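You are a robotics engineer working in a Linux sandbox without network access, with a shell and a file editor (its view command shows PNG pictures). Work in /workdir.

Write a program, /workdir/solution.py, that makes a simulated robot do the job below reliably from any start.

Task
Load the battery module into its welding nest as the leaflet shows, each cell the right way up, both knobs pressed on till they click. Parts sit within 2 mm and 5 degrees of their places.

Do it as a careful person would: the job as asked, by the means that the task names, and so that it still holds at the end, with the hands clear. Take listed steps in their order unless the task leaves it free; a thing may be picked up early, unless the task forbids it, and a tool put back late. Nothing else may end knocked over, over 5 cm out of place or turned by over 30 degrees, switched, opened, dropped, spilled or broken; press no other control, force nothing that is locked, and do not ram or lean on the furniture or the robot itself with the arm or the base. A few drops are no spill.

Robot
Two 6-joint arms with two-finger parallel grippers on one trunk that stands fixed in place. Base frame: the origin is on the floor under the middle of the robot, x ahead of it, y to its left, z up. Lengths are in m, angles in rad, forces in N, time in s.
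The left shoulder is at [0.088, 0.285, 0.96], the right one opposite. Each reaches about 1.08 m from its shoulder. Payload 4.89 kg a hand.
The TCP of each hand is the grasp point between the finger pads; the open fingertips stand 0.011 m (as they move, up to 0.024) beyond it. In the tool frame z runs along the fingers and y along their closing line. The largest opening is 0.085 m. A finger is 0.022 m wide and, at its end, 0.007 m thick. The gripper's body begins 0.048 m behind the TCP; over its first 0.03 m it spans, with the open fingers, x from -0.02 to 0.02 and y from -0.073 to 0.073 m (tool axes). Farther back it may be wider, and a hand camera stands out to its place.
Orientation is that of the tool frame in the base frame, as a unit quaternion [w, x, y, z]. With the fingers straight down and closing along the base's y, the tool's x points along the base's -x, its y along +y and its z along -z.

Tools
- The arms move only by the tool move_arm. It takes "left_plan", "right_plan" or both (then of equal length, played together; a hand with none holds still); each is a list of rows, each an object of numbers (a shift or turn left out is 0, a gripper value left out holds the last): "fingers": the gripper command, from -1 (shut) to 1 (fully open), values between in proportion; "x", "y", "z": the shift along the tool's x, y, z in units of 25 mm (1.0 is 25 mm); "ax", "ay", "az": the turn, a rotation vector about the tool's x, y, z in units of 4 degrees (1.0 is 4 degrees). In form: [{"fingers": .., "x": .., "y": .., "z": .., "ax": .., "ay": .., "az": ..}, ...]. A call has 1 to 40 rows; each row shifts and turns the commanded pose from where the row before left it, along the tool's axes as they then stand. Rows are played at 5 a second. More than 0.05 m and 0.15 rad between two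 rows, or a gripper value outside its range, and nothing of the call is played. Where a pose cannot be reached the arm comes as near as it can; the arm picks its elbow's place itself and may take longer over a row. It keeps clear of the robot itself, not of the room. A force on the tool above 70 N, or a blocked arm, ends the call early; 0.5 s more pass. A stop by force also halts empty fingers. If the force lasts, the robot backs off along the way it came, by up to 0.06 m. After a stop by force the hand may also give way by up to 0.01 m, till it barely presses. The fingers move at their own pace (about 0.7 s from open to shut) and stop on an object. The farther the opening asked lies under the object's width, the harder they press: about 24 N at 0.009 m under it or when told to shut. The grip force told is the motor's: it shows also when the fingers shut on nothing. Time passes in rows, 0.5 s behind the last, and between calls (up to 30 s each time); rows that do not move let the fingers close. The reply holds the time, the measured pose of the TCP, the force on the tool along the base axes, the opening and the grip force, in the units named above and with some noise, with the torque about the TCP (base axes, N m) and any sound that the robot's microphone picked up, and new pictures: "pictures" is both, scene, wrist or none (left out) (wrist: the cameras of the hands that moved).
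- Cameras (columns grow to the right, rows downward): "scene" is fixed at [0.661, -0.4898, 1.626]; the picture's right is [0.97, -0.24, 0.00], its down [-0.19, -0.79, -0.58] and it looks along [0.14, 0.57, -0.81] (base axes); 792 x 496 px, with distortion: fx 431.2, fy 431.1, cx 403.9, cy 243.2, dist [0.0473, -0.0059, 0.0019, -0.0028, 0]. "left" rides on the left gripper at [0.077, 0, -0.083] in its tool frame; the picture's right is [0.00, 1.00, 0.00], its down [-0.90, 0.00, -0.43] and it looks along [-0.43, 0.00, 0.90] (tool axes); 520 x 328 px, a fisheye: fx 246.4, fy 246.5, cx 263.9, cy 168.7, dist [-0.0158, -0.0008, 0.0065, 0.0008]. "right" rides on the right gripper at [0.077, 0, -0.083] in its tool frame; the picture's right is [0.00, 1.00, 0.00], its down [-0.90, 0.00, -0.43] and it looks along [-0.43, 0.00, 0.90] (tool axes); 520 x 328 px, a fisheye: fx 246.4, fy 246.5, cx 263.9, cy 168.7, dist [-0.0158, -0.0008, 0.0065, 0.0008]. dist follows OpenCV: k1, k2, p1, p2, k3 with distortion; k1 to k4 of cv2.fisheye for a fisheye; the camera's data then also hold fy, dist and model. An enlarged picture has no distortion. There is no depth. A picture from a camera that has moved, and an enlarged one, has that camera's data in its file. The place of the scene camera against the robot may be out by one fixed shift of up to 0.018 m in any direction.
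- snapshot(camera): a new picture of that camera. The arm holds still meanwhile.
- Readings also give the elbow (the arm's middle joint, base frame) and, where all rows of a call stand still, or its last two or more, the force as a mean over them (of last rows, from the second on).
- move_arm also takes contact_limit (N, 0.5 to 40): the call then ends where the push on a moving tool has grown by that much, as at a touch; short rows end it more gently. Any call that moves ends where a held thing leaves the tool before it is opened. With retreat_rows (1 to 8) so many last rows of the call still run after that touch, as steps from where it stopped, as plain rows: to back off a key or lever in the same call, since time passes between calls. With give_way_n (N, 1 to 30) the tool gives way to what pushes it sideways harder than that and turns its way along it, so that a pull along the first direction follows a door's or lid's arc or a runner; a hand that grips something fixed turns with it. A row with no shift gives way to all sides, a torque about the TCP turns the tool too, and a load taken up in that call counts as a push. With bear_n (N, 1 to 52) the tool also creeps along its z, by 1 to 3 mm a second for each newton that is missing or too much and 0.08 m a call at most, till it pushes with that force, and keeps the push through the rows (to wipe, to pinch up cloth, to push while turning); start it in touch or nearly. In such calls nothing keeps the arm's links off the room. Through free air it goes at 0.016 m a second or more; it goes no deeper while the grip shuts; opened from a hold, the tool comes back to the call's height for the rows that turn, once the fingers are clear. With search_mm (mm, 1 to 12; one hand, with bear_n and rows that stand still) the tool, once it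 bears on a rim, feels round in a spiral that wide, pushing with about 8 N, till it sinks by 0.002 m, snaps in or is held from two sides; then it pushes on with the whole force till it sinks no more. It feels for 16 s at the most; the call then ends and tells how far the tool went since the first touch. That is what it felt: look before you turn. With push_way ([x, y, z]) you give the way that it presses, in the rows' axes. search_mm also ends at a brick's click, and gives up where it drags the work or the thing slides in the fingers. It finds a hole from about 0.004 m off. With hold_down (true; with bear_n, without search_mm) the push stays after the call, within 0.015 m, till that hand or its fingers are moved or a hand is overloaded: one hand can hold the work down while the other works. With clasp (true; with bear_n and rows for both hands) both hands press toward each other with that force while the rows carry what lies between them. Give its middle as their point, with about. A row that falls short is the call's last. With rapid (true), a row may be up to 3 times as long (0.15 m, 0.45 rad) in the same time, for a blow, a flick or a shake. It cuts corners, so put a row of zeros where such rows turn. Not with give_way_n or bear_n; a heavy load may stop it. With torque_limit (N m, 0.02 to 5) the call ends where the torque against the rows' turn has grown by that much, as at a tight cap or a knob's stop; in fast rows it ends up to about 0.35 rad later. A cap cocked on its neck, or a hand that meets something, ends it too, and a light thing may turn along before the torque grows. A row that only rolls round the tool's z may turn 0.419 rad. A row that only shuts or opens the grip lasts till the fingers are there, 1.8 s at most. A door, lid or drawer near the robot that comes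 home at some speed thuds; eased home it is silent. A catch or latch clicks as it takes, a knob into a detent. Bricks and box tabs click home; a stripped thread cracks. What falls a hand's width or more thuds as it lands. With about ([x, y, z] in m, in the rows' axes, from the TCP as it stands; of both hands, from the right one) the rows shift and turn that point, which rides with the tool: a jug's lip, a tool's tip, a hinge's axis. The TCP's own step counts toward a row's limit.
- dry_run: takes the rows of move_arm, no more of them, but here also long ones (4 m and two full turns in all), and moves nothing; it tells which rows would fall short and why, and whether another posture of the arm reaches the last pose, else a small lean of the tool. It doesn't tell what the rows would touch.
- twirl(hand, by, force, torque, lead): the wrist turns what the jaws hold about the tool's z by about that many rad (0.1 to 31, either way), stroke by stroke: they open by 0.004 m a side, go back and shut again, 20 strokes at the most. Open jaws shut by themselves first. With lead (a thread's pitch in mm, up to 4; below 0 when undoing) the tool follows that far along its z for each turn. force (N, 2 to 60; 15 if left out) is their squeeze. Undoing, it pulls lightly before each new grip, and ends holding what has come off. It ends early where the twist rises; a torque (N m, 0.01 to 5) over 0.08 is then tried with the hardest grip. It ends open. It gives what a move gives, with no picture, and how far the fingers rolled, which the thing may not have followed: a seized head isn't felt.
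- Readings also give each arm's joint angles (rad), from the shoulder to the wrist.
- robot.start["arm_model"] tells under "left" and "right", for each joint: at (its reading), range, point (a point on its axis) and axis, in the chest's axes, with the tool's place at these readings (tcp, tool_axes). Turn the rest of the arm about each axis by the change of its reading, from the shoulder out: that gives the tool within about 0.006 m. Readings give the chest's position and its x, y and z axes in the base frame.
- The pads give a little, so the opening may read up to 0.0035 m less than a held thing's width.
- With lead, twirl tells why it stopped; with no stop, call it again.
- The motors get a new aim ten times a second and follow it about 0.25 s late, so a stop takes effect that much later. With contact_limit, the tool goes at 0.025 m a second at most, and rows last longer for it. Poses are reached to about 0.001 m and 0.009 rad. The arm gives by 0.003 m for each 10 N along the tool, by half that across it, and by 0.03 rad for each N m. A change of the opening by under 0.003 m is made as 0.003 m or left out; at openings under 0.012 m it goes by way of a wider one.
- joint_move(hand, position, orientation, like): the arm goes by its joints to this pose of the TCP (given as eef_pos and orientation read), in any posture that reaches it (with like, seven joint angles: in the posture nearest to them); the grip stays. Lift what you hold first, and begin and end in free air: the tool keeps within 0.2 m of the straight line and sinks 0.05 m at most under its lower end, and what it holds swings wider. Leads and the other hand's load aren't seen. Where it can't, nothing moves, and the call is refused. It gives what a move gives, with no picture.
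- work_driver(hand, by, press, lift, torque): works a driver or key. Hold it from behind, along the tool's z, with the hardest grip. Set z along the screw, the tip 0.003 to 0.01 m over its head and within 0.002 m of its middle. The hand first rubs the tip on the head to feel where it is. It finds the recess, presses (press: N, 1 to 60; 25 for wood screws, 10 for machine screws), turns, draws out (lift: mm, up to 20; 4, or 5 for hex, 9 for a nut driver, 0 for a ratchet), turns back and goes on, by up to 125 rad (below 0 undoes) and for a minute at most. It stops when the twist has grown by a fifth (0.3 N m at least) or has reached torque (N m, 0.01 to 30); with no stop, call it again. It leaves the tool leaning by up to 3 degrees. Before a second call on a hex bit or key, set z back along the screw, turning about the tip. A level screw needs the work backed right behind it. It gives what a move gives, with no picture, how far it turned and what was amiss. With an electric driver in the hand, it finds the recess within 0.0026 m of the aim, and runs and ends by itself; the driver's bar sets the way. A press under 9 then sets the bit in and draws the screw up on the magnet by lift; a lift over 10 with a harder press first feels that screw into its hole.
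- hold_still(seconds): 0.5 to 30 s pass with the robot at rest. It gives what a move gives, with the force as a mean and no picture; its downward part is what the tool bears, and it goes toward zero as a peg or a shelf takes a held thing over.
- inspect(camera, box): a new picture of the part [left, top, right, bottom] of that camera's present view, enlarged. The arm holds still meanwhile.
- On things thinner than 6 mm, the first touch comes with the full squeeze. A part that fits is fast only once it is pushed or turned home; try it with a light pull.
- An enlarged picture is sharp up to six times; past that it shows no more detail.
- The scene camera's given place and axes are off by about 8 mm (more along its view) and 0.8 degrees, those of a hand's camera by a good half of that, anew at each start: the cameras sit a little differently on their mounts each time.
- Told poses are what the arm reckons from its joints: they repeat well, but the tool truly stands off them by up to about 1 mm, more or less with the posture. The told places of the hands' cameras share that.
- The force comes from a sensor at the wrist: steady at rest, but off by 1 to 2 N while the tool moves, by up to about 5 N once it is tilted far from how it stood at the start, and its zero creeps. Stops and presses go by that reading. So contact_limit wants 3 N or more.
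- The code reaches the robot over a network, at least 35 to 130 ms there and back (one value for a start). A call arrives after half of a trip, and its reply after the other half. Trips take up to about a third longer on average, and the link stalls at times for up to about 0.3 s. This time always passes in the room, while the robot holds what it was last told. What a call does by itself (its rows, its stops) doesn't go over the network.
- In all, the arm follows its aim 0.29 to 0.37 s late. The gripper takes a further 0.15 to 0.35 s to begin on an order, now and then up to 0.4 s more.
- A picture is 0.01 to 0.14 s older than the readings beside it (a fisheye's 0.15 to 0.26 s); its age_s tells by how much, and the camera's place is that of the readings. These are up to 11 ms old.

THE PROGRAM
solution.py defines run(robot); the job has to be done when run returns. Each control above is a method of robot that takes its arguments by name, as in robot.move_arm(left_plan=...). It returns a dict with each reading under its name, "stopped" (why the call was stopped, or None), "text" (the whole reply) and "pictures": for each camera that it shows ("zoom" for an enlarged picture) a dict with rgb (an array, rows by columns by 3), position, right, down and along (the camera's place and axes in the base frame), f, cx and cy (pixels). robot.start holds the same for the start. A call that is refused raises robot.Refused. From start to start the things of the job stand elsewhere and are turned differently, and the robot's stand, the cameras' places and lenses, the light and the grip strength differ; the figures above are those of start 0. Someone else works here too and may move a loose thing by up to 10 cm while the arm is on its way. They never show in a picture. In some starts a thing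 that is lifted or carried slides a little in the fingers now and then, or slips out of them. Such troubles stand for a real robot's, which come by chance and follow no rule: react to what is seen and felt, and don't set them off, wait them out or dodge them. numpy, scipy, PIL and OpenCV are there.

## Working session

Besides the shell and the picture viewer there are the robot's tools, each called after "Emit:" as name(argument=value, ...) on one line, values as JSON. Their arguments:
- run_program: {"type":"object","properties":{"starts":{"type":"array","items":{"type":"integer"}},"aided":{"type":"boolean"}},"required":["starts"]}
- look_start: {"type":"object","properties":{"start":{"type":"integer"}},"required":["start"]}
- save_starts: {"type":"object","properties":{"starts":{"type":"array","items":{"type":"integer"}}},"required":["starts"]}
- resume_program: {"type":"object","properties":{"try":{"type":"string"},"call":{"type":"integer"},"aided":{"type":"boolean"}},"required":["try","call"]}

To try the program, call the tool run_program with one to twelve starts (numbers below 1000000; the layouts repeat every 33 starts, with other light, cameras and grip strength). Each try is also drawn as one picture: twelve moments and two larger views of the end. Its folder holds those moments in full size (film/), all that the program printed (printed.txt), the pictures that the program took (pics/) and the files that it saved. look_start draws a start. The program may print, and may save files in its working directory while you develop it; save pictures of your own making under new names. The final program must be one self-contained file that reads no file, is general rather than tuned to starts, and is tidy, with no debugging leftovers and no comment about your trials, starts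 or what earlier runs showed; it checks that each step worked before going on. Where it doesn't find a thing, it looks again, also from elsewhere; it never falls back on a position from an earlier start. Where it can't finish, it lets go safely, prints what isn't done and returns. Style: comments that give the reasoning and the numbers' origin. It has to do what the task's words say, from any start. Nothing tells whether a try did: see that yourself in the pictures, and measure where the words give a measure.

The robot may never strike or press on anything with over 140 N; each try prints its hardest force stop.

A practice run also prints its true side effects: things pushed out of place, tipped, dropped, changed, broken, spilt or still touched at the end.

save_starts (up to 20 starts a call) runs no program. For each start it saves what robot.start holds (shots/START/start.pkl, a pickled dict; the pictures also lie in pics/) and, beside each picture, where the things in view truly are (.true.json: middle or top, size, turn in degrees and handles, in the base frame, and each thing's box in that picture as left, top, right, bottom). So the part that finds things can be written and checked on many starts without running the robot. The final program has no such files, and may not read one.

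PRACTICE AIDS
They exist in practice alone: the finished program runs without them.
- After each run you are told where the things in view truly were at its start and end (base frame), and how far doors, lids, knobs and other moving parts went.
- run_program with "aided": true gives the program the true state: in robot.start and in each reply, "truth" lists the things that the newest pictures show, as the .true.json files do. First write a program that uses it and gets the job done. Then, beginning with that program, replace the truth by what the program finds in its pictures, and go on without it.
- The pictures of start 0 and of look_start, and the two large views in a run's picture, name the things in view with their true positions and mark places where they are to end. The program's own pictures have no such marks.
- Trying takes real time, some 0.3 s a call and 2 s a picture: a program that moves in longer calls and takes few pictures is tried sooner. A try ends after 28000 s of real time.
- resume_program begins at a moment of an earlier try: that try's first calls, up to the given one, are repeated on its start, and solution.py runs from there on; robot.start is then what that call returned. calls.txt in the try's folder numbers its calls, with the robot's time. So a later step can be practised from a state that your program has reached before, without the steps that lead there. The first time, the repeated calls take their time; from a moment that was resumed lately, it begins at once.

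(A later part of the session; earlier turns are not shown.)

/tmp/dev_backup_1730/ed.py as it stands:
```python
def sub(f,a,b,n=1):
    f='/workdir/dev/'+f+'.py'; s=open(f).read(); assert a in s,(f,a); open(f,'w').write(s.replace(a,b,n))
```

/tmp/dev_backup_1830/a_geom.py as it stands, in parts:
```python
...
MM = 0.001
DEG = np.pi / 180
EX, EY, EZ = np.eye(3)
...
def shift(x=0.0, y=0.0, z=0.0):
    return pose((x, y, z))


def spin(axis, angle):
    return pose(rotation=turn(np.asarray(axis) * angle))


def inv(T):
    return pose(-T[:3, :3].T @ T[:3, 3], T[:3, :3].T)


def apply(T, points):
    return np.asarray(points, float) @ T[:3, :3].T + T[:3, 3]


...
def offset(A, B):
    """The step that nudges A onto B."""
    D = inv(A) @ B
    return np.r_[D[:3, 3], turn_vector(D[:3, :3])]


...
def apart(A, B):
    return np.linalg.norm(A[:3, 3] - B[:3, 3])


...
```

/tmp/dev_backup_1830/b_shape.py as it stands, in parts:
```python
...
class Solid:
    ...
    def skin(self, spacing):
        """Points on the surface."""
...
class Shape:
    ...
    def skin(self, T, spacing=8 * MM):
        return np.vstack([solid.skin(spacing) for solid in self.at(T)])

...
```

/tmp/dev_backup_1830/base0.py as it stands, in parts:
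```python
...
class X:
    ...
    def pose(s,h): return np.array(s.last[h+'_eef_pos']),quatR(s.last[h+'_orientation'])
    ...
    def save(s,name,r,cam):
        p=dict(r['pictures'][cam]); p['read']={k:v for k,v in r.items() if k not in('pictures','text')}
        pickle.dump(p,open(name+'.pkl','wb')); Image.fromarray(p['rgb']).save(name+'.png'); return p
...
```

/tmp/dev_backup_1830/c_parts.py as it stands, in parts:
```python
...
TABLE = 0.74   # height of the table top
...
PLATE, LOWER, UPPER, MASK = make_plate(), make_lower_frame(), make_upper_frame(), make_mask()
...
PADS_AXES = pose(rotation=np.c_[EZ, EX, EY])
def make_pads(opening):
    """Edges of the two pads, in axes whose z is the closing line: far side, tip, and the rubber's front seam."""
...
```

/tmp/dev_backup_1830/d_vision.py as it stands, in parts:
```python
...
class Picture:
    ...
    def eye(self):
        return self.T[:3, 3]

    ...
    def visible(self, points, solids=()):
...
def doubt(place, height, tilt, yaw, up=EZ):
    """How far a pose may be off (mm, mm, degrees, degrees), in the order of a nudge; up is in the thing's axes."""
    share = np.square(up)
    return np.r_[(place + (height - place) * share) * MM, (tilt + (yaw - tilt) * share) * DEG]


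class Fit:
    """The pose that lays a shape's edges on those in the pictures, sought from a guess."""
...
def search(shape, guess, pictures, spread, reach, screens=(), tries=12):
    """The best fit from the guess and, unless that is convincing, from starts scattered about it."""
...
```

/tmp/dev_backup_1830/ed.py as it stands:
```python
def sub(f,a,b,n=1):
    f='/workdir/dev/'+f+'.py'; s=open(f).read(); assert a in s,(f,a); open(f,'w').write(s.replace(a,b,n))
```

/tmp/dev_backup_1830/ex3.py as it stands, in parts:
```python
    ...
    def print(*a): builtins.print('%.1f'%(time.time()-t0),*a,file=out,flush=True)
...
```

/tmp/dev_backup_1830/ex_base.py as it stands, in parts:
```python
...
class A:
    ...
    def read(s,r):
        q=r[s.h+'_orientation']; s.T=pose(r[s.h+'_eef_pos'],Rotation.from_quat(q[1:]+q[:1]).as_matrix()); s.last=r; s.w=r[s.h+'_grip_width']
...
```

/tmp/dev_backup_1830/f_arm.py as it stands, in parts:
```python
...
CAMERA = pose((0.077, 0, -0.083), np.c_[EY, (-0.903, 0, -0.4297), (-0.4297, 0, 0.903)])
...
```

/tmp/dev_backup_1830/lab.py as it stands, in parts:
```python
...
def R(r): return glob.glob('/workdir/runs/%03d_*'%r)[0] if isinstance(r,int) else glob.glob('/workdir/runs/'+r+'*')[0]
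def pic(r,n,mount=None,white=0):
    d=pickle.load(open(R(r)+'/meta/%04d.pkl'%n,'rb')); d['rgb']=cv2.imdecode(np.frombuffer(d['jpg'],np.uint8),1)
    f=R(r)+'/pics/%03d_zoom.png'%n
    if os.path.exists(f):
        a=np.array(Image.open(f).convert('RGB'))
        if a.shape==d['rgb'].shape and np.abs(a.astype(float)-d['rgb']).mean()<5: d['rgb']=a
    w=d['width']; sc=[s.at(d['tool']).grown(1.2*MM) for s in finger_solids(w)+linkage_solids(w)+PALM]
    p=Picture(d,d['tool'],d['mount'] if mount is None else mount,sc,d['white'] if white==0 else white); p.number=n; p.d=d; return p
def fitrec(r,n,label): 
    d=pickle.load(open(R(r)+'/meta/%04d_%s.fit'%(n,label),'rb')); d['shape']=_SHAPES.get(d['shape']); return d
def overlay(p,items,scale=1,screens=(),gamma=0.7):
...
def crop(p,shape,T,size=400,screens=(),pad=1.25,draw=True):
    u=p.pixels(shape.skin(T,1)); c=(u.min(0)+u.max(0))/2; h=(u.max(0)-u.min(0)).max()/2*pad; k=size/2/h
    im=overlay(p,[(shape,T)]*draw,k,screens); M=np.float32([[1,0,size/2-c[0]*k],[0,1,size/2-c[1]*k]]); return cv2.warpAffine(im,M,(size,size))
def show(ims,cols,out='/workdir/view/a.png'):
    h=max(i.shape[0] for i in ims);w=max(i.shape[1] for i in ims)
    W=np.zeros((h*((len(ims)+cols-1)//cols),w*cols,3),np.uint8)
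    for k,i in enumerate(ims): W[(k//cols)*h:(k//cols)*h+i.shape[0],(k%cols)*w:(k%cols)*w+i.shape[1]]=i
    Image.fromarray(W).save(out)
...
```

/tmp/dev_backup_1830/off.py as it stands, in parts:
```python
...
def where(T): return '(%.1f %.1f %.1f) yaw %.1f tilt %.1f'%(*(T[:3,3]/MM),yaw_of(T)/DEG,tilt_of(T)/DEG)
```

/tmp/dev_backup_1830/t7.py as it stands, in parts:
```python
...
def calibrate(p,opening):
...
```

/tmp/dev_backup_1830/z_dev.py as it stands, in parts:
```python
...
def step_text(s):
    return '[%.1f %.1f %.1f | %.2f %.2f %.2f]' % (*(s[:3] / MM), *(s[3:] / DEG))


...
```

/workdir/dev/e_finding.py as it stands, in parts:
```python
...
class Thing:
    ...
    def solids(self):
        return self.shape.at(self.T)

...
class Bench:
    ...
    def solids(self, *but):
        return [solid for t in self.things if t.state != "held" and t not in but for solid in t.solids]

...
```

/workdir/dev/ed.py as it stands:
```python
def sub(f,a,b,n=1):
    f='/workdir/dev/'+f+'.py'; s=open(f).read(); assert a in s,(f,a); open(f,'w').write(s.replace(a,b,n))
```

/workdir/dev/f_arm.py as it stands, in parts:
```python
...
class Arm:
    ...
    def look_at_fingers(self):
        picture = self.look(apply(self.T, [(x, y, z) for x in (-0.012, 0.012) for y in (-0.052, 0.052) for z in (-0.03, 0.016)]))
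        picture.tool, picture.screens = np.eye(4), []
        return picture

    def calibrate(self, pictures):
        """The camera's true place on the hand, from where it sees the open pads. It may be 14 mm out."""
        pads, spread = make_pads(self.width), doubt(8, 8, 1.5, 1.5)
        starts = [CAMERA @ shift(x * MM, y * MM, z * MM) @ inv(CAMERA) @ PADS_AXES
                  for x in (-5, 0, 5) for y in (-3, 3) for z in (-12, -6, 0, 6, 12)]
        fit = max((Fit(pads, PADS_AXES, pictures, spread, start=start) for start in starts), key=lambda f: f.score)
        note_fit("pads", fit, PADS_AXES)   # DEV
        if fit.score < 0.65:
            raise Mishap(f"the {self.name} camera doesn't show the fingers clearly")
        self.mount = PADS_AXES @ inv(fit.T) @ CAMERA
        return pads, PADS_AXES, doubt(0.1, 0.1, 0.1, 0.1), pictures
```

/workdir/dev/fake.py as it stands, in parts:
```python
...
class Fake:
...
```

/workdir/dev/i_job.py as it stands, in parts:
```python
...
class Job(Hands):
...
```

```bash
cd /workdir; export OPENBLAS_NUM_THREADS=1; ls runs | tail -14; grep -E "pads|MISHAP|mount" runs/028_start94/log.txt | cut -c1-220 | head -30
cat > /tmp/c1.py <<'E'
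exec(open('/workdir/dev/lab.py').read())
def padpics(r,ns):
    ps=[pic(r,n) for n in ns]
    for p in ps: p.tool,p.screens,p.mount=np.eye(4),[],CAMERA
    return ps
ps=padpics('028_start94',[8,10])
pads=make_pads(ps[0].d['width']); spread=doubt(8,8,1.5,1.5)
t=time.time()
res=[]
for x in (-10,-5,0,5,10):
  for y in (-9,-3,3,9):
    for z in (-18,-12,-6,0,6,12,18):
        f=Fit(pads,PADS_AXES,ps,spread,start=CAMERA@shift(x*MM,y*MM,z*MM)@inv(CAMERA)@PADS_AXES)
        res.append((f.score,x,y,z,step_text(offset(CAMERA,PADS_AXES@inv(f.T)@CAMERA)),f))
print(time.time()-t)
res.sort(key=lambda r:-r[0])
for r in res[:14]: print(r[:5])
show([overlay(p,[(pads,res[0][5].T)]) for p in ps],2)
E
python3 /tmp/c1.py
```

```text
027_start88
027_start89
028_start69
028_start72
028_start85
028_start86
028_start90
028_start91
028_start92
028_start93
028_start94
028_start96
028_start97
028_start98
   5 c5 t6 fit pads pads score 1.00 merit 1.00 n 256 moved [-0.3 7.7 -4.5 | 0.10 -0.34 0.36] err [0.2 0.2 0.2 | 0.48 0.32 0.66] (7.7 -4.5 -0.3) yaw 43.8 tilt 90.3 pics [3, 5]
  10 c10 t14 fit pads pads score 0.52 merit 0.52 n 256 moved [-11.7 10.2 -5.4 | -0.22 0.51 -0.15] err [0.6 0.3 0.3 | 1.01 0.51 0.83] (10.2 -5.4 -11.7) yaw -106.2 tilt 89.5 pics [8, 10]
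  10 c10 t14 MISHAP the left camera doesn't show the fingers clearly
  15 c15 t21 fit pads pads score 1.00 merit 1.00 n 256 moved [-0.0 0.0 -0.0 | -0.02 -0.01 0.10] err [0.3 0.2 0.2 | 0.49 0.33 0.68] (0.0 -0.0 -0.0) yaw 5.2 tilt 90.0 pics [13, 15]
  20 c20 t28 fit pads pads score 0.45 merit 0.45 n 256 moved [6.9 -1.6 -6.9 | 0.49 -0.19 -0.41] err [0.6 0.4 0.3 | 0.99 0.61 1.12] (-1.6 -6.9 6.9) yaw 155.3 tilt 90.2 pics [18, 20]
  20 c20 t28 MISHAP the left camera doesn't show the fingers clearly
  26 c25 t35 fit pads pads score 1.00 merit 1.00 n 256 moved [-0.2 7.7 -4.5 | 0.12 -0.33 0.29] err [0.2 0.2 0.2 | 0.48 0.32 0.66] (7.7 -4.5 -0.2) yaw 48.3 tilt 90.3 pics [23, 25]
  32 c30 t42 fit pads pads score 0.48 merit 0.48 n 256 moved [6.8 -1.1 -7.1 | 1.03 -0.50 -0.45] err [0.7 0.4 0.4 | 1.02 0.69 1.20] (-1.1 -7.1 6.8) yaw 132.0 tilt 90.5 pics [28, 30]
  32 c30 t42 MISHAP the left camera doesn't show the fingers clearly
  38 c35 t49 fit pads pads score 1.00 merit 1.00 n 256 moved [-0.1 0.0 -0.0 | -0.02 -0.01 0.16] err [0.3 0.2 0.2 | 0.49 0.33 0.68] (0.0 -0.0 -0.1) yaw 5.3 tilt 90.0 pics [33, 35]
  45 c40 t56 fit pads pads score 0.53 merit 0.53 n 256 moved [-11.7 10.2 -5.5 | -0.28 0.51 -0.15] err [0.6 0.3 0.4 | 1.01 0.52 0.83] (10.2 -5.5 -11.7) yaw -106.9 tilt 89.5 pics [38, 40]
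  45 c40 t56 MISHAP the left camera doesn't show the fingers clearly
  51 c45 t64 fit pads pads score 1.00 merit 1.00 n 256 moved [-0.2 7.7 -4.5 | 0.12 -0.33 0.24] err [0.2 0.2 0.2 | 0.48 0.32 0.66] (7.7 -4.5 -0.2) yaw 54.6 tilt 90.3 pics [43, 45]
  58 c50 t71 fit pads pads score 0.54 merit 0.54 n 256 moved [-11.8 10.2 -5.4 | -0.17 0.46 -0.13] err [0.6 0.3 0.3 | 0.95 0.50 0.82] (10.2 -5.4 -11.8) yaw -105.7 tilt 89.5 pics [48, 50]
  58 c50 t71 MISHAP the left camera doesn't show the fingers clearly
  65 c55 t78 fit pads pads score 1.00 merit 1.00 n 256 moved [-0.1 0.0 -0.0 | -0.00 -0.01 0.19] err [0.3 0.2 0.2 | 0.50 0.33 0.68] (0.0 -0.0 -0.1) yaw 1.7 tilt 90.0 pics [53, 55]
  73 c60 t85 fit pads pads score 0.47 merit 0.47 n 256 moved [6.3 -1.2 -7.2 | 0.57 -0.18 -0.42] err [0.7 0.4 0.3 | 1.00 0.63 1.13] (-1.2 -7.2 6.3) yaw 156.7 tilt 90.2 pics [58, 60]
  73 c60 t85 MISHAP the left camera doesn't show the fingers clearly
  81 c65 t92 fit pads pads score 1.00 merit 1.00 n 256 moved [-0.1 7.6 -4.5 | 0.11 -0.32 0.21] err [0.2 0.2 0.2 | 0.47 0.32 0.66] (7.6 -4.5 -0.1) yaw 56.8 tilt 90.3 pics [63, 65]
  89 c70 t99 fit pads pads score 0.46 merit 0.46 n 256 moved [6.5 -1.2 -7.1 | 0.72 -0.24 -0.45] err [0.6 0.4 0.3 | 0.98 0.62 1.12] (-1.2 -7.1 6.5) yaw 152.2 tilt 90.2 pics [68, 70]
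  89 c70 t99 MISHAP the left camera doesn't show the fingers clearly
  97 c75 t107 fit pads pads score 1.00 merit 1.00 n 256 moved [-0.1 0.0 -0.1 | -0.01 -0.02 0.23] err [0.3 0.2 0.2 | 0.49 0.33 0.68] (0.0 -0.1 -0.1) yaw 5.3 tilt 90.0 pics [73, 75]
 105 c80 t114 fit pads pads score 0.45 merit 0.45 n 256 moved [6.6 -1.3 -7.1 | 0.60 -0.23 -0.47] err [0.6 0.4 0.3 | 0.99 0.62 1.13] (-1.3 -7.1 6.6) yaw 154.1 tilt 90.2 pics [78, 80]
 105 c80 t114 MISHAP the left camera doesn't show the fingers clearly
2.166438341140747
(np.float64(0.9921875), -10, -3, -12, '[9.9 2.6 5.0 | 0.03 0.30 0.13]')
(np.float64(0.9921875), -10, -3, -6, '[9.9 2.6 5.0 | 0.03 0.31 0.13]')
(np.float64(0.9921875), -10, -3, 0, '[9.9 2.6 5.0 | 0.03 0.30 0.13]')
(np.float64(0.9921875), -10, -3, 6, '[9.9 2.6 5.0 | 0.03 0.29 0.13]')
(np.float64(0.9921875), -10, 3, -18, '[9.9 2.6 5.0 | 0.03 0.31 0.13]')
(np.float64(0.9921875), -10, 3, -12, '[9.9 2.6 5.0 | 0.03 0.30 0.13]')
(np.float64(0.9921875), -10, 3, -6, '[9.9 2.6 5.0 | 0.03 0.31 0.13]')
(np.float64(0.9921875), -10, 9, -18, '[9.9 2.6 5.0 | 0.03 0.31 0.13]')
(np.float64(0.98828125), -10, -9, 0, '[9.9 2.6 5.0 | 0.03 0.29 0.12]')
(np.float64(0.765625), -10, -9, 12, '[9.9 4.2 1.5 | -0.01 0.28 0.07]')
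(np.float64(0.6875), -10, -9, 18, '[9.9 5.9 -2.1 | -0.05 0.31 0.14]')
(np.float64(0.6796875), -10, 3, 0, '[8.9 1.0 4.8 | -0.48 0.82 0.44]')
(np.float64(0.58984375), -10, -9, 6, '[10.1 7.4 -5.4 | -0.03 0.09 -0.11]')
(np.float64(0.52734375), -5, -3, -12, '[5.1 4.4 14.9 | 0.13 0.35 0.41]')
```

```bash
cd /workdir; export OPENBLAS_NUM_THREADS=1; cat > /tmp/e1.py <<'E'
exec(open('dev/ed.py').read())
sub('f_arm','''        picture.tool, picture.screens = np.eye(4), []
''','''        picture.tool, picture.mount, picture.screens = np.eye(4), CAMERA, []
''')
sub('f_arm','''It may be 14 mm out."""''','''It may be 15 mm out and more."""''')
sub('f_arm','''                  for x in (-5, 0, 5) for y in (-3, 3) for z in (-12, -6, 0, 6, 12)]''','''                  for x in range(-16, 17, 4) for y in range(-15, 16, 6) for z in range(-24, 25, 8)]''')
E
python3 /tmp/e1.py
cat > /tmp/c1.py <<'E'
exec(open('/workdir/dev/lab.py').read())
def padpics(r,ns):
    ps=[pic(r,n) for n in ns]
    for p in ps: p.tool,p.screens,p.mount=np.eye(4),[],CAMERA
    return ps
j=Job(Fake())
for r in sorted(glob.glob('/workdir/runs/02[78]_*')):
    r=os.path.basename(r); L=open(R(r)+'/log.txt').read()
    out=r
    for l in re.findall(r'fit pads.*',L)[:2]:
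        ns=eval(l.split('pics')[1]); ps=padpics(r,ns); a=j.arms[0]; a.width=ps[0].d['width']; t=time.time()
        a.calibrate(ps); old=fitrec(r,ns[1],'pads'); m=PADS_AXES@inv(old['T'])@CAMERA
        out+='  %s d%.1f %.1fs'%(step_text(offset(CAMERA,a.mount)),apart(m,a.mount)/MM,time.time()-t)
    print(out)
E
python3 /tmp/c1.py
```

```text
Traceback (most recent call last):
  File "/tmp/c1.py", line 12, in <module>
    a.calibrate(ps); old=fitrec(r,ns[1],'pads'); m=PADS_AXES@inv(old['T'])@CAMERA
    ~~~~~~~~~~~^^^^
  File "f_arm", line 114, in calibrate
  File "z_dev", line 83, in note_fit
FileNotFoundError: [Errno 2] No such file or directory: 'meta/0000_pads.fit'
```

```bash
cd /workdir; export OPENBLAS_NUM_THREADS=1; mkdir -p /tmp/off/meta; python3 /tmp/c1.py
```

```text
027_start76  [0.2 4.2 -6.2 | 0.11 0.33 0.17] d0.0 6.2s  [0.8 3.9 4.0 | 0.22 0.20 0.12] d0.0 6.4s
027_start77  [-1.3 2.7 3.6 | -0.23 -0.12 0.15] d0.0 6.2s  [5.5 -3.0 -2.2 | -0.12 0.15 0.25] d0.0 6.1s
027_start78  [-0.1 0.8 -1.1 | -0.12 0.36 0.35] d0.0 6.3s  [1.1 1.9 -5.8 | 0.09 -0.24 -0.03] d0.0 6.4s
027_start79  [-0.9 0.1 6.5 | 0.21 -0.03 0.09] d0.0 6.6s  [1.2 -2.6 -5.4 | -0.02 0.08 0.38] d0.0 6.7s
027_start80  [-2.2 2.9 -3.5 | -0.13 0.42 -0.29] d0.0 6.5s  [-1.5 1.6 4.6 | -0.02 0.45 0.19] d0.0 6.5s
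027_start81  [0.5 0.2 -1.8 | 0.04 0.04 0.44] d0.0 6.5s  [0.5 3.6 7.1 | 0.08 -0.09 0.18] d0.0 6.5s
027_start82  [-5.3 -0.4 -2.2 | 0.04 0.20 0.15] d0.0 6.3s  [-0.8 -0.2 3.1 | -0.34 0.06 -0.25] d0.1 6.2s
027_start83  [4.7 1.1 -9.1 | 0.22 -0.07 -0.23] d0.0 5.9s  [0.8 2.8 -7.0 | 0.04 -0.28 0.32] d0.0 5.9s
027_start84  [-0.1 -1.7 5.1 | -0.21 -0.31 -0.03] d0.0 6.1s  [-7.6 2.2 1.3 | -0.26 -0.47 0.20] d0.0 6.2s
027_start87  [0.2 6.1 2.1 | -0.12 -0.71 -0.20] d0.0 6.2s  [1.1 0.1 6.8 | -0.01 0.03 0.11] d0.0 6.1s
027_start88  [-0.6 1.5 -11.2 | 0.18 0.16 0.18] d0.0 6.0s  [3.4 4.2 0.9 | -0.73 -0.10 -0.44] d0.0 6.3s
027_start89  [-1.3 2.9 -7.4 | -0.13 0.20 0.22] d0.0 6.0s  [-2.1 -0.3 -1.9 | -0.07 0.66 0.06] d0.0 6.0s
028_start69  [-2.5 -2.8 4.6 | 0.06 0.29 0.19] d0.0 6.1s  [1.5 -5.6 -2.8 | -0.06 0.00 -0.05] d0.0 6.3s
028_start72  [-1.1 0.6 1.5 | -0.25 -0.05 0.07] d0.0 6.2s  [3.3 0.8 8.7 | 0.05 -0.18 -0.53] d0.0 6.0s
028_start85  [-2.7 -1.0 6.7 | -0.25 -0.10 -0.03] d0.1 6.1s  [-3.6 3.5 4.5 | 0.10 -0.05 0.20] d0.0 6.3s
028_start86  [-0.4 1.3 -4.2 | -0.21 0.09 -0.09] d0.0 6.3s  [-6.7 -0.2 0.6 | 0.16 -0.21 -0.24] d0.0 6.4s
028_start90  [2.6 2.1 1.9 | -0.08 0.16 -0.19] d0.0 6.3s  [0.9 1.3 -2.3 | -0.25 0.01 -0.12] d0.0 6.6s
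028_start91  [-1.8 -4.6 3.5 | 0.12 -0.41 -0.32] d0.0 6.6s  [-2.5 0.4 1.4 | 0.01 -0.23 -0.10] d0.1 6.4s
028_start92  [0.6 -3.7 -3.7 | -0.01 0.36 0.21] d0.0 6.4s  [-3.4 -5.7 -10.0 | -0.33 0.19 0.22] d0.0 6.6s
028_start93  [-1.9 6.0 -6.9 | 0.03 0.19 0.28] d0.2 6.5s  [-2.0 2.4 3.0 | -0.39 0.47 -0.02] d0.0 6.6s
028_start94  [4.9 6.1 3.7 | -0.36 -0.27 -0.23] d0.0 6.8s  [9.9 2.6 5.0 | 0.03 0.31 0.13] d11.1 6.8s
028_start96  [-7.0 2.4 -3.1 | 0.07 -0.21 -0.14] d0.1 6.6s  [1.0 3.7 -2.4 | 0.13 0.29 0.42] d0.0 6.3s
028_start97  [1.6 0.1 2.6 | -0.05 0.04 -0.10] d0.0 6.9s  [-0.1 -2.6 -9.8 | 0.05 0.18 0.01] d0.0 7.1s
028_start98  [-2.3 1.6 -8.0 | -0.24 0.39 0.37] d0.0 6.9s  [5.0 4.2 -0.1 | -0.11 0.45 -0.55] d0.0 6.7s
```

```bash
cd /workdir; ls -d runs/02[1-8]_* | wc -l; grep -h "MISHAP" runs/02[1-8]_*/log.txt | sed 's/.*MISHAP//' | sort | uniq -c | sort -rn | head -30; for f in $(grep -lE "MISHAP the (welding|insul|lower|upper).*slipped" runs/0[12]*/log.txt); do python3 - $f <<'E'
import sys,re
L=open(sys.argv[1]).read().splitlines()
for i,l in enumerate(L):
    m=re.search(r'MISHAP the ((welding|insul|lower|upper).*) slipped',l)
    if m:
        last=[x for x in L[:i] if ' fetch ' in x][-1]
        mv=[x for x in L[:i] if ' err [' in x and 'fit' not in x][-1]
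        f=[x for x in L[i:] if 'found '+m[1] in x][:1]
        print(sys.argv[1][5:18],m[1][:6],'from',re.search(r'\(.*?tilt \S+',last)[0],'| hand',re.search(r'\([-\d. ]*\)',mv)[0],'|',re.search(r'\(.*',f[0])[0][:70] if f else None)
E
done
```

```text
40
     16  the terminal bus bar doesn't show in the fingers
     12  the battery cell slipped out of the fingers
      8  the left camera doesn't show the fingers clearly
      7  the terminal bus bar is no longer where it was
      7  no welding mask was found
      4  the insulating plate slipped out of the fingers
      4  the bridge bus bar slipped out of the fingers
      3  the lower cell frame has slid too far in the fingers
      2  the upper cell frame slipped out of the fingers
      2  the terminal bus bar slipped out of the fingers
      1  the welding mask slipped out of the fingers
      1  the lower cell frame slipped out of the fingers
      1  the insulating plate has slid too far in the fingers
      1  the fingers missed the terminal bus bar
      1  the fingers missed the knob
      1  the fingers missed the bridge bus bar
      1  the fingers missed the battery cell
      1  the bridge bus bar doesn't go in
      1  the battery cell doesn't show in its place
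      1  no way was found to bring the battery cell to its place
022_start70/l insula from (745.9 -359.3 750.5) yaw -92.1 tilt 0.6 | hand (811.5 -249.1 917.9) | (775.5 -320.6 750.0) yaw -92.9 tilt 0.4 score 0.99 merit 0.99 sure inf
022_start73/l insula from (719.4 -289.9 750.7) yaw -88.7 tilt 1.1 | hand (720.2 -297.7 844.9) | (721.6 -294.4 750.5) yaw -89.5 tilt 0.9 score 0.99 merit 0.99 sure inf
027_start81/l lower  from (966.8 -263.1 748.1) yaw -7.5 tilt 14.0 | hand (940.3 -278.6 827.4) | (965.9 -269.8 747.7) yaw -5.7 tilt 12.3 score 0.74 merit 0.73 sure inf
027_start81/l upper  from (823.7 -190.2 750.7) yaw -89.1 tilt 0.5 | hand (841.0 -135.8 914.2) | (819.5 -193.5 750.3) yaw -91.4 tilt 2.1 score 0.94 merit 0.94 sure 0.1
027_start84/l insula from (734.4 -260.3 751.4) yaw -90.0 tilt 0.6 | hand (734.5 -253.3 836.5) | (735.2 -260.2 750.8) yaw -89.9 tilt 0.3 score 0.99 merit 0.99 sure inf
028_start91/l insula from (692.9 -345.0 749.0) yaw -93.1 tilt 1.2 | hand (823.2 -133.0 918.6) | (794.1 -245.6 751.5) yaw -104.5 tilt 2.2 score 0.99 merit 0.99 sure in
028_start93/l upper  from (850.8 -300.8 750.1) yaw 90.5 tilt 0.1 | hand (850.2 -298.5 841.7) | (846.8 -298.6 750.3) yaw 93.8 tilt 1.4 score 0.88 merit 0.81 sure 0.16
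028_start93/l weldin from (691.1 232.5 740.0) yaw -108.1 tilt 0.0 | hand (789.3 60.9 918.5) | None
```

```bash
cd /workdir; export OPENBLAS_NUM_THREADS=1; grep -nE "MISHAP|checkpoint" runs/028_start93/log.txt | tail -12 | cut -c1-150; ls runs/028_start93/meta/*.state | tail -3; cat > /tmp/c2.py <<'E'
exec(open('/workdir/dev/lab.py').read())
r='028_start93'
ns=sorted(int(os.path.basename(f)[:4]) for f in glob.glob(R(r)+'/meta/*.pkl')); ns=[n for n in ns if n>471][:24]
print(ns)
show([cv2.resize(overlay(pic(r,n),[]),(400,400)) for n in ns[:8]],4)
E
python3 /tmp/c2.py; cat runs/028_start93/printed.txt | head; ls runs/028_start93
```

```text
744:1303 c622 t1373 === checkpoint welding mask
745:1303 c622 t1373 MISHAP no welding mask was found
798:1441 c698 t1530 === checkpoint welding mask
799:1441 c698 t1530 MISHAP no welding mask was found
852:1576 c774 t1683 === checkpoint welding mask
853:1576 c774 t1683 MISHAP no welding mask was found
906:1720 c850 t1846 === checkpoint welding mask
907:1720 c850 t1846 MISHAP no welding mask was found
960:1851 c926 t2001 === checkpoint welding mask
961:1851 c926 t2001 MISHAP no welding mask was found
1014:1979 c1002 t2152 === checkpoint welding mask
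1015:1979 c1002 t2152 MISHAP no welding mask was found
runs/028_start93/meta/0850.state
runs/028_start93/meta/0926.state
runs/028_start93/meta/1002.state
[473, 475, 477, 479, 482, 484, 486, 488, 491, 493, 495, 497, 499, 501, 504, 506, 508, 510, 513, 515, 517, 519, 522, 524]
Trying again: the battery cell slipped out of the fingers
Trying again: the upper cell frame slipped out of the fingers
Trying again: the terminal bus bar slipped out of the fingers
Trying again: the bridge bus bar slipped out of the fingers
Trying again: the welding mask slipped out of the fingers
Trying again: no welding mask was found
Trying again: no welding mask was found
Trying again: no welding mask was found
Trying again: no welding mask was found
Trying again: no welding mask was found
calls.txt
film
film.png
fits
log.txt
meta
pics
printed.txt
solution.py
```

View /workdir/view/a.png

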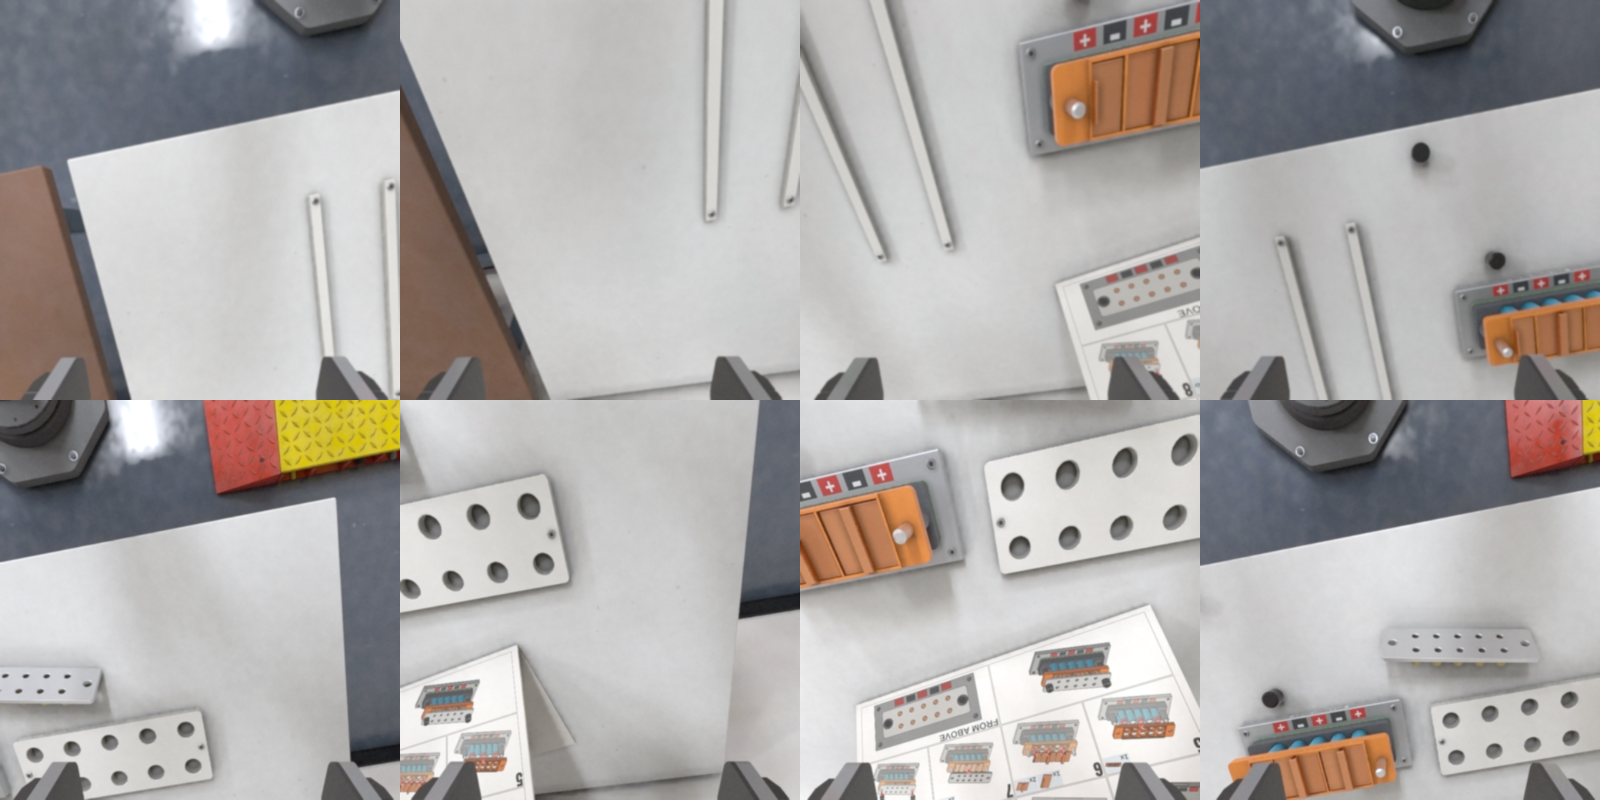

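```bash
cd /workdir; export OPENBLAS_NUM_THREADS=1; cat dev/stock.py dev/x2.py; grep -A12 "fetch welding" runs/028_start93/log.txt | cut -c1-200 | head -14; cat > /tmp/c2.py <<'E'
exec(open('/workdir/dev/lab.py').read())
r='028_start93'
ns=sorted(int(os.path.basename(f)[:4]) for f in glob.glob(R(r)+'/meta/*.pkl')); ns=[n for n in ns if n>471][:24]
P={n:pic(r,n) for n in ns}
p=P[488]; u=np.array([(1460-1200)*1.3,(643-400)*1.3]); d=p.T[:3,:3]@np.r_[(u-p.centre)/p.focal,1]; X=p.eye+d*(TABLE+0.027-p.eye[2])/d[2]; print(X)
best=None
for yaw in range(-110,-70,5):
  for tilt in (-70,-60,-50,50,60,70):
    T=pose(X)@spin(EZ,yaw*DEG)@spin(EX,tilt*DEG)@inv(MASK.solids[0].T)
    f=search(MASK,T,[p],doubt(5,5,8,8),5.5*MM)
    if best is None or f.merit>best.merit: best=f
print(where(best.T),best.score)
vis=[n for n in ns if P[n].visible(apply(best.T,MASK.edges[:,:3])).mean()>0.5]
f=Fit(MASK,best.T,[P[n] for n in vis],doubt(5,5,8,8)); print(vis,where(f.T),f.score,MASK.skin(f.T,1)[:,2].min())
np.save('/tmp/mask93.npy',f.T)
show([crop(P[n],MASK,f.T,500) for n in vis[:6]],3)
E
python3 /tmp/c2.py
```

```text
# offline: take_stock on the saved first survey of runs, compared with the truth
exec(open('/workdir/dev/cmp.py').read().split("for r in sorted")[0])
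note=lambda *a:None
def compare(j,n):
    worst=(0,''); bad=[]
    for t in truth(n):
        c=[th for th in j.things if th.shape.name==t['name']]
        if not c: bad.append('MISSING '+t['name']); continue
        mid=lambda th:(lambda s:(s.min(0)+s.max(0))/2)(apply(inv(th.T),th.shape.skin(th.T,1)))
        th=min(c,key=lambda th:np.linalg.norm(apply(th.T,mid(th))-t['centre'])); d=np.linalg.norm(apply(th.T,mid(th))-t['centre'])/MM
        worst=max(worst,(d,t['name']))
        per={'upper cell frame':360,'terminal bus bar':360,'bridge bus bar':180,'battery cell':0,'knob':0}.get(t['name'],180)
        if per:
            e=(yaw_of(th.T)/DEG-t['yaw']+per/2)%per-per/2
            if abs(e)>4 and th.certainty>SURE: bad.append('%s yaw %.0f sure %.2f'%(t['name'],e,th.certainty))
    return 'worst %.1f %s'%worst,bad,[p.shape.name for p in PATTERNS if j.missing(p.shape)]
if sys.argv[0].endswith('stock.py'):
  for r in sys.argv[1:]:
    n=int(r.split('start')[-1]); t=time.time()
    ps=[pic(r,k) for k in surveys(r)[0]]
    b=Bench(); b.take_stock(ps); print(r,*compare(b,n),'%.0fs'%(time.time()-t),flush=True)
    pickle.dump(([(t.shape.name,t.T,t.state,t.certainty) for t in b.things],b.front),open('/workdir/dev/bench/%d.pkl'%n,'wb'))

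def _tumble(self, thing, tilt, grips):
    pl=self.planner; solids=self.bench.solids(thing); rest=tipped(thing.shape,tilt)
    picks=sorted(filter(None,(pl.pick(a,g,thing,solids) for a in self.arms for g in grips)),key=lambda p:p.cost+p.grip.cost)
    handy=[p for p in picks if min((rest@t@p.grip.G)[2,2] for t in thing.shape.turns)<-0.45]
    for T in itertools.islice(pl.spots(thing,rest,[s.grown(0.03) for t in self.bench.loose if t is not thing for s in t.solids]),60):
        for p in handy[:40]:
            put=stance(p.arm,thing.shape,p.grip,T,solids,p.grip.release,DROPS,limit=3)
            if put:
                note('EXP tumble',thing.shape.name,tilt)
                if not self.fetch(thing,p): return _tumble(self,thing,tilt,grips)
                try: self.set_down(put)
                except Mishap as m: note('EXP',m)
                note('EXP now',where(thing.T))
                return
    note('EXP no way',thing.shape.name,tilt,len(picks),len(handy))

def _views(self,thing):
    m=thing.shape.middle(thing.T); arm=self.arms[int(m[1]>0)]
    for h,pi in ((180,-26),(100,0),(260,0),(180,10)):
        for T in viewpoints(arm,m,0.2,[h*DEG],[pi],self.bench.solids()):
            self.travel(arm,T,WIDE_OPEN); p=arm.look(around(m,0.05)); note('EXP view',thing.shape.name,p.number)

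def _exp(self):
    b=self.bench; k=b.of(KNOB); br=b.of(BRIDGE); t=b.of(TERMINAL)[0]
    up=lambda s,w:grips_to_roll(s,[0],w)
    for f in (lambda:_tumble(self,k[0],90,up(KNOB,22)), lambda:_tumble(self,k[1],90,up(KNOB,22)), lambda:_tumble(self,k[1],180,SPARE_GRIPS[KNOB]),
              lambda:_tumble(self,br[0],100,up(BRIDGE,48)), lambda:_tumble(self,br[1],95,up(BRIDGE,48)),
              lambda:_tumble(self,t,88,[grip_from_above(9,0,2.5,h,p,28,4) for h in (0,180) for p in (45,53,60)])):
        try: f()
        except Mishap as m: note('EXP mishap',m)
    for th in k+br+[t]:
        try: _views(self,th)
        except Mishap as m: note('EXP mishap',m)
    self.survey(1)
    checkpoint(self)
    raise Impasse('dev stop')
Job.work=_exp
 985 c465 t1054 fetch welding mask (691.1 232.5 740.0) yaw -108.1 tilt 0.0 right G(12 0 29) pitch -10 heading -108 open 68 gap 0.0 cost 0.24+0.48
 986 c466 t1056    r 9r  (687.4 221.2 857.2) err [-0.5 0.0 -0.3 | -0.04 -0.10 0.12] F [-0.5, 0.4, 0.4] M [-0.05, -0.08, -0.01] w 68.1 0.2  
 987 c467 t1056 fit sight welding mask score 0.83 merit 0.83 n 234 moved [-0.2 1.2 -0.0 | 0.01 -0.03 0.24] err [0.3 0.1 0.4 | 0.29 0.24 0.12] (692.3 232.4 740.0) yaw -107.9 tilt 0.0 pics [467]
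 989 c468 t1062    r 23r {'contact_limit': 4} (688.9 220.5 769.0) err [-0.1 -0.4 -0.2 | 0.10 -0.16 -0.24] F [-1.0, 0.2, 0.5] M [-0.03, -0.15, -0.03] w 68.1 0.2  
 991 c469 t1064    r 1r  (688.9 220.2 769.1) err [0.3 -0.1 -0.1 | 0.08 -0.10 0.09] F [-0.7, -0.5, 1.6] M [-0.15, 0.08, 0.0] w 55.9 34.2  
 993 c470 t1067    r 9r  (688.7 220.7 856.5) err [-0.1 -0.2 0.3 | 0.05 0.51 -0.16] F [-0.8, 0.2, -2.6] M [-0.05, -0.09, -0.04] w 55.9 33.8  
 993 c470 t1067 put welding mask right G(13 0 29) pitch -10 heading -90 open 68 gap 0.0 cost 0.00+0.17
 995 c471 t1069    r 14r  (789.3 60.9 918.5) err [-113.6 46.3 8.9 | 1.04 0.59 7.10] F [-0.4, 0.8, -0.1] M [-0.1, -0.05, -0.04] w 3.9 2.1 heard: thud / stopped in row 8 (right hand): the held thing lef
 995 c471 t1069 MISHAP the welding mask slipped out of the fingers
 997 c472 t1073    r 16r  (741.8 -508.6 1074.0) err [0.3 -1.0 0.6 | -0.13 0.04 -0.07] F [0.0, 0.8, -1.1] M [-0.1, 0.04, 0.03] w 85.3 0.0  
 999 c474 t1075    r 5r  (886.1 -484.1 1066.5) err [-0.0 0.6 -0.2 | -0.02 0.01 0.19] F [0.0, 0.4, 0.3] M [-0.03, -0.01, -0.02] w 85.3 0.0  
1001 c476 t1078    r 8r  (885.8 -191.4 1065.2) err [0.5 0.3 1.0 | 0.34 0.22 0.14] F [0.4, 0.4, 0.2] M [-0.03, 0.04, -0.02] w 85.3 0.0  
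1003 c478 t1080    r 5r  (742.9 -216.5 1074.1) err [-0.9 -1.7 0.3 | -0.12 -0.20 -0.42] F [-0.1, 1.2, -0.4] M [-0.14, 0.0, 0.01] w 85.3 0.1  
[0.73 0.15 0.77]
(743.9 149.6 757.8) yaw -100.9 tilt 55.3 0.7649572649572649
[482, 488, 510, 519] (743.8 149.0 756.6) yaw -100.4 tilt 55.7 0.7217043941411452 0.7398321727796943
```

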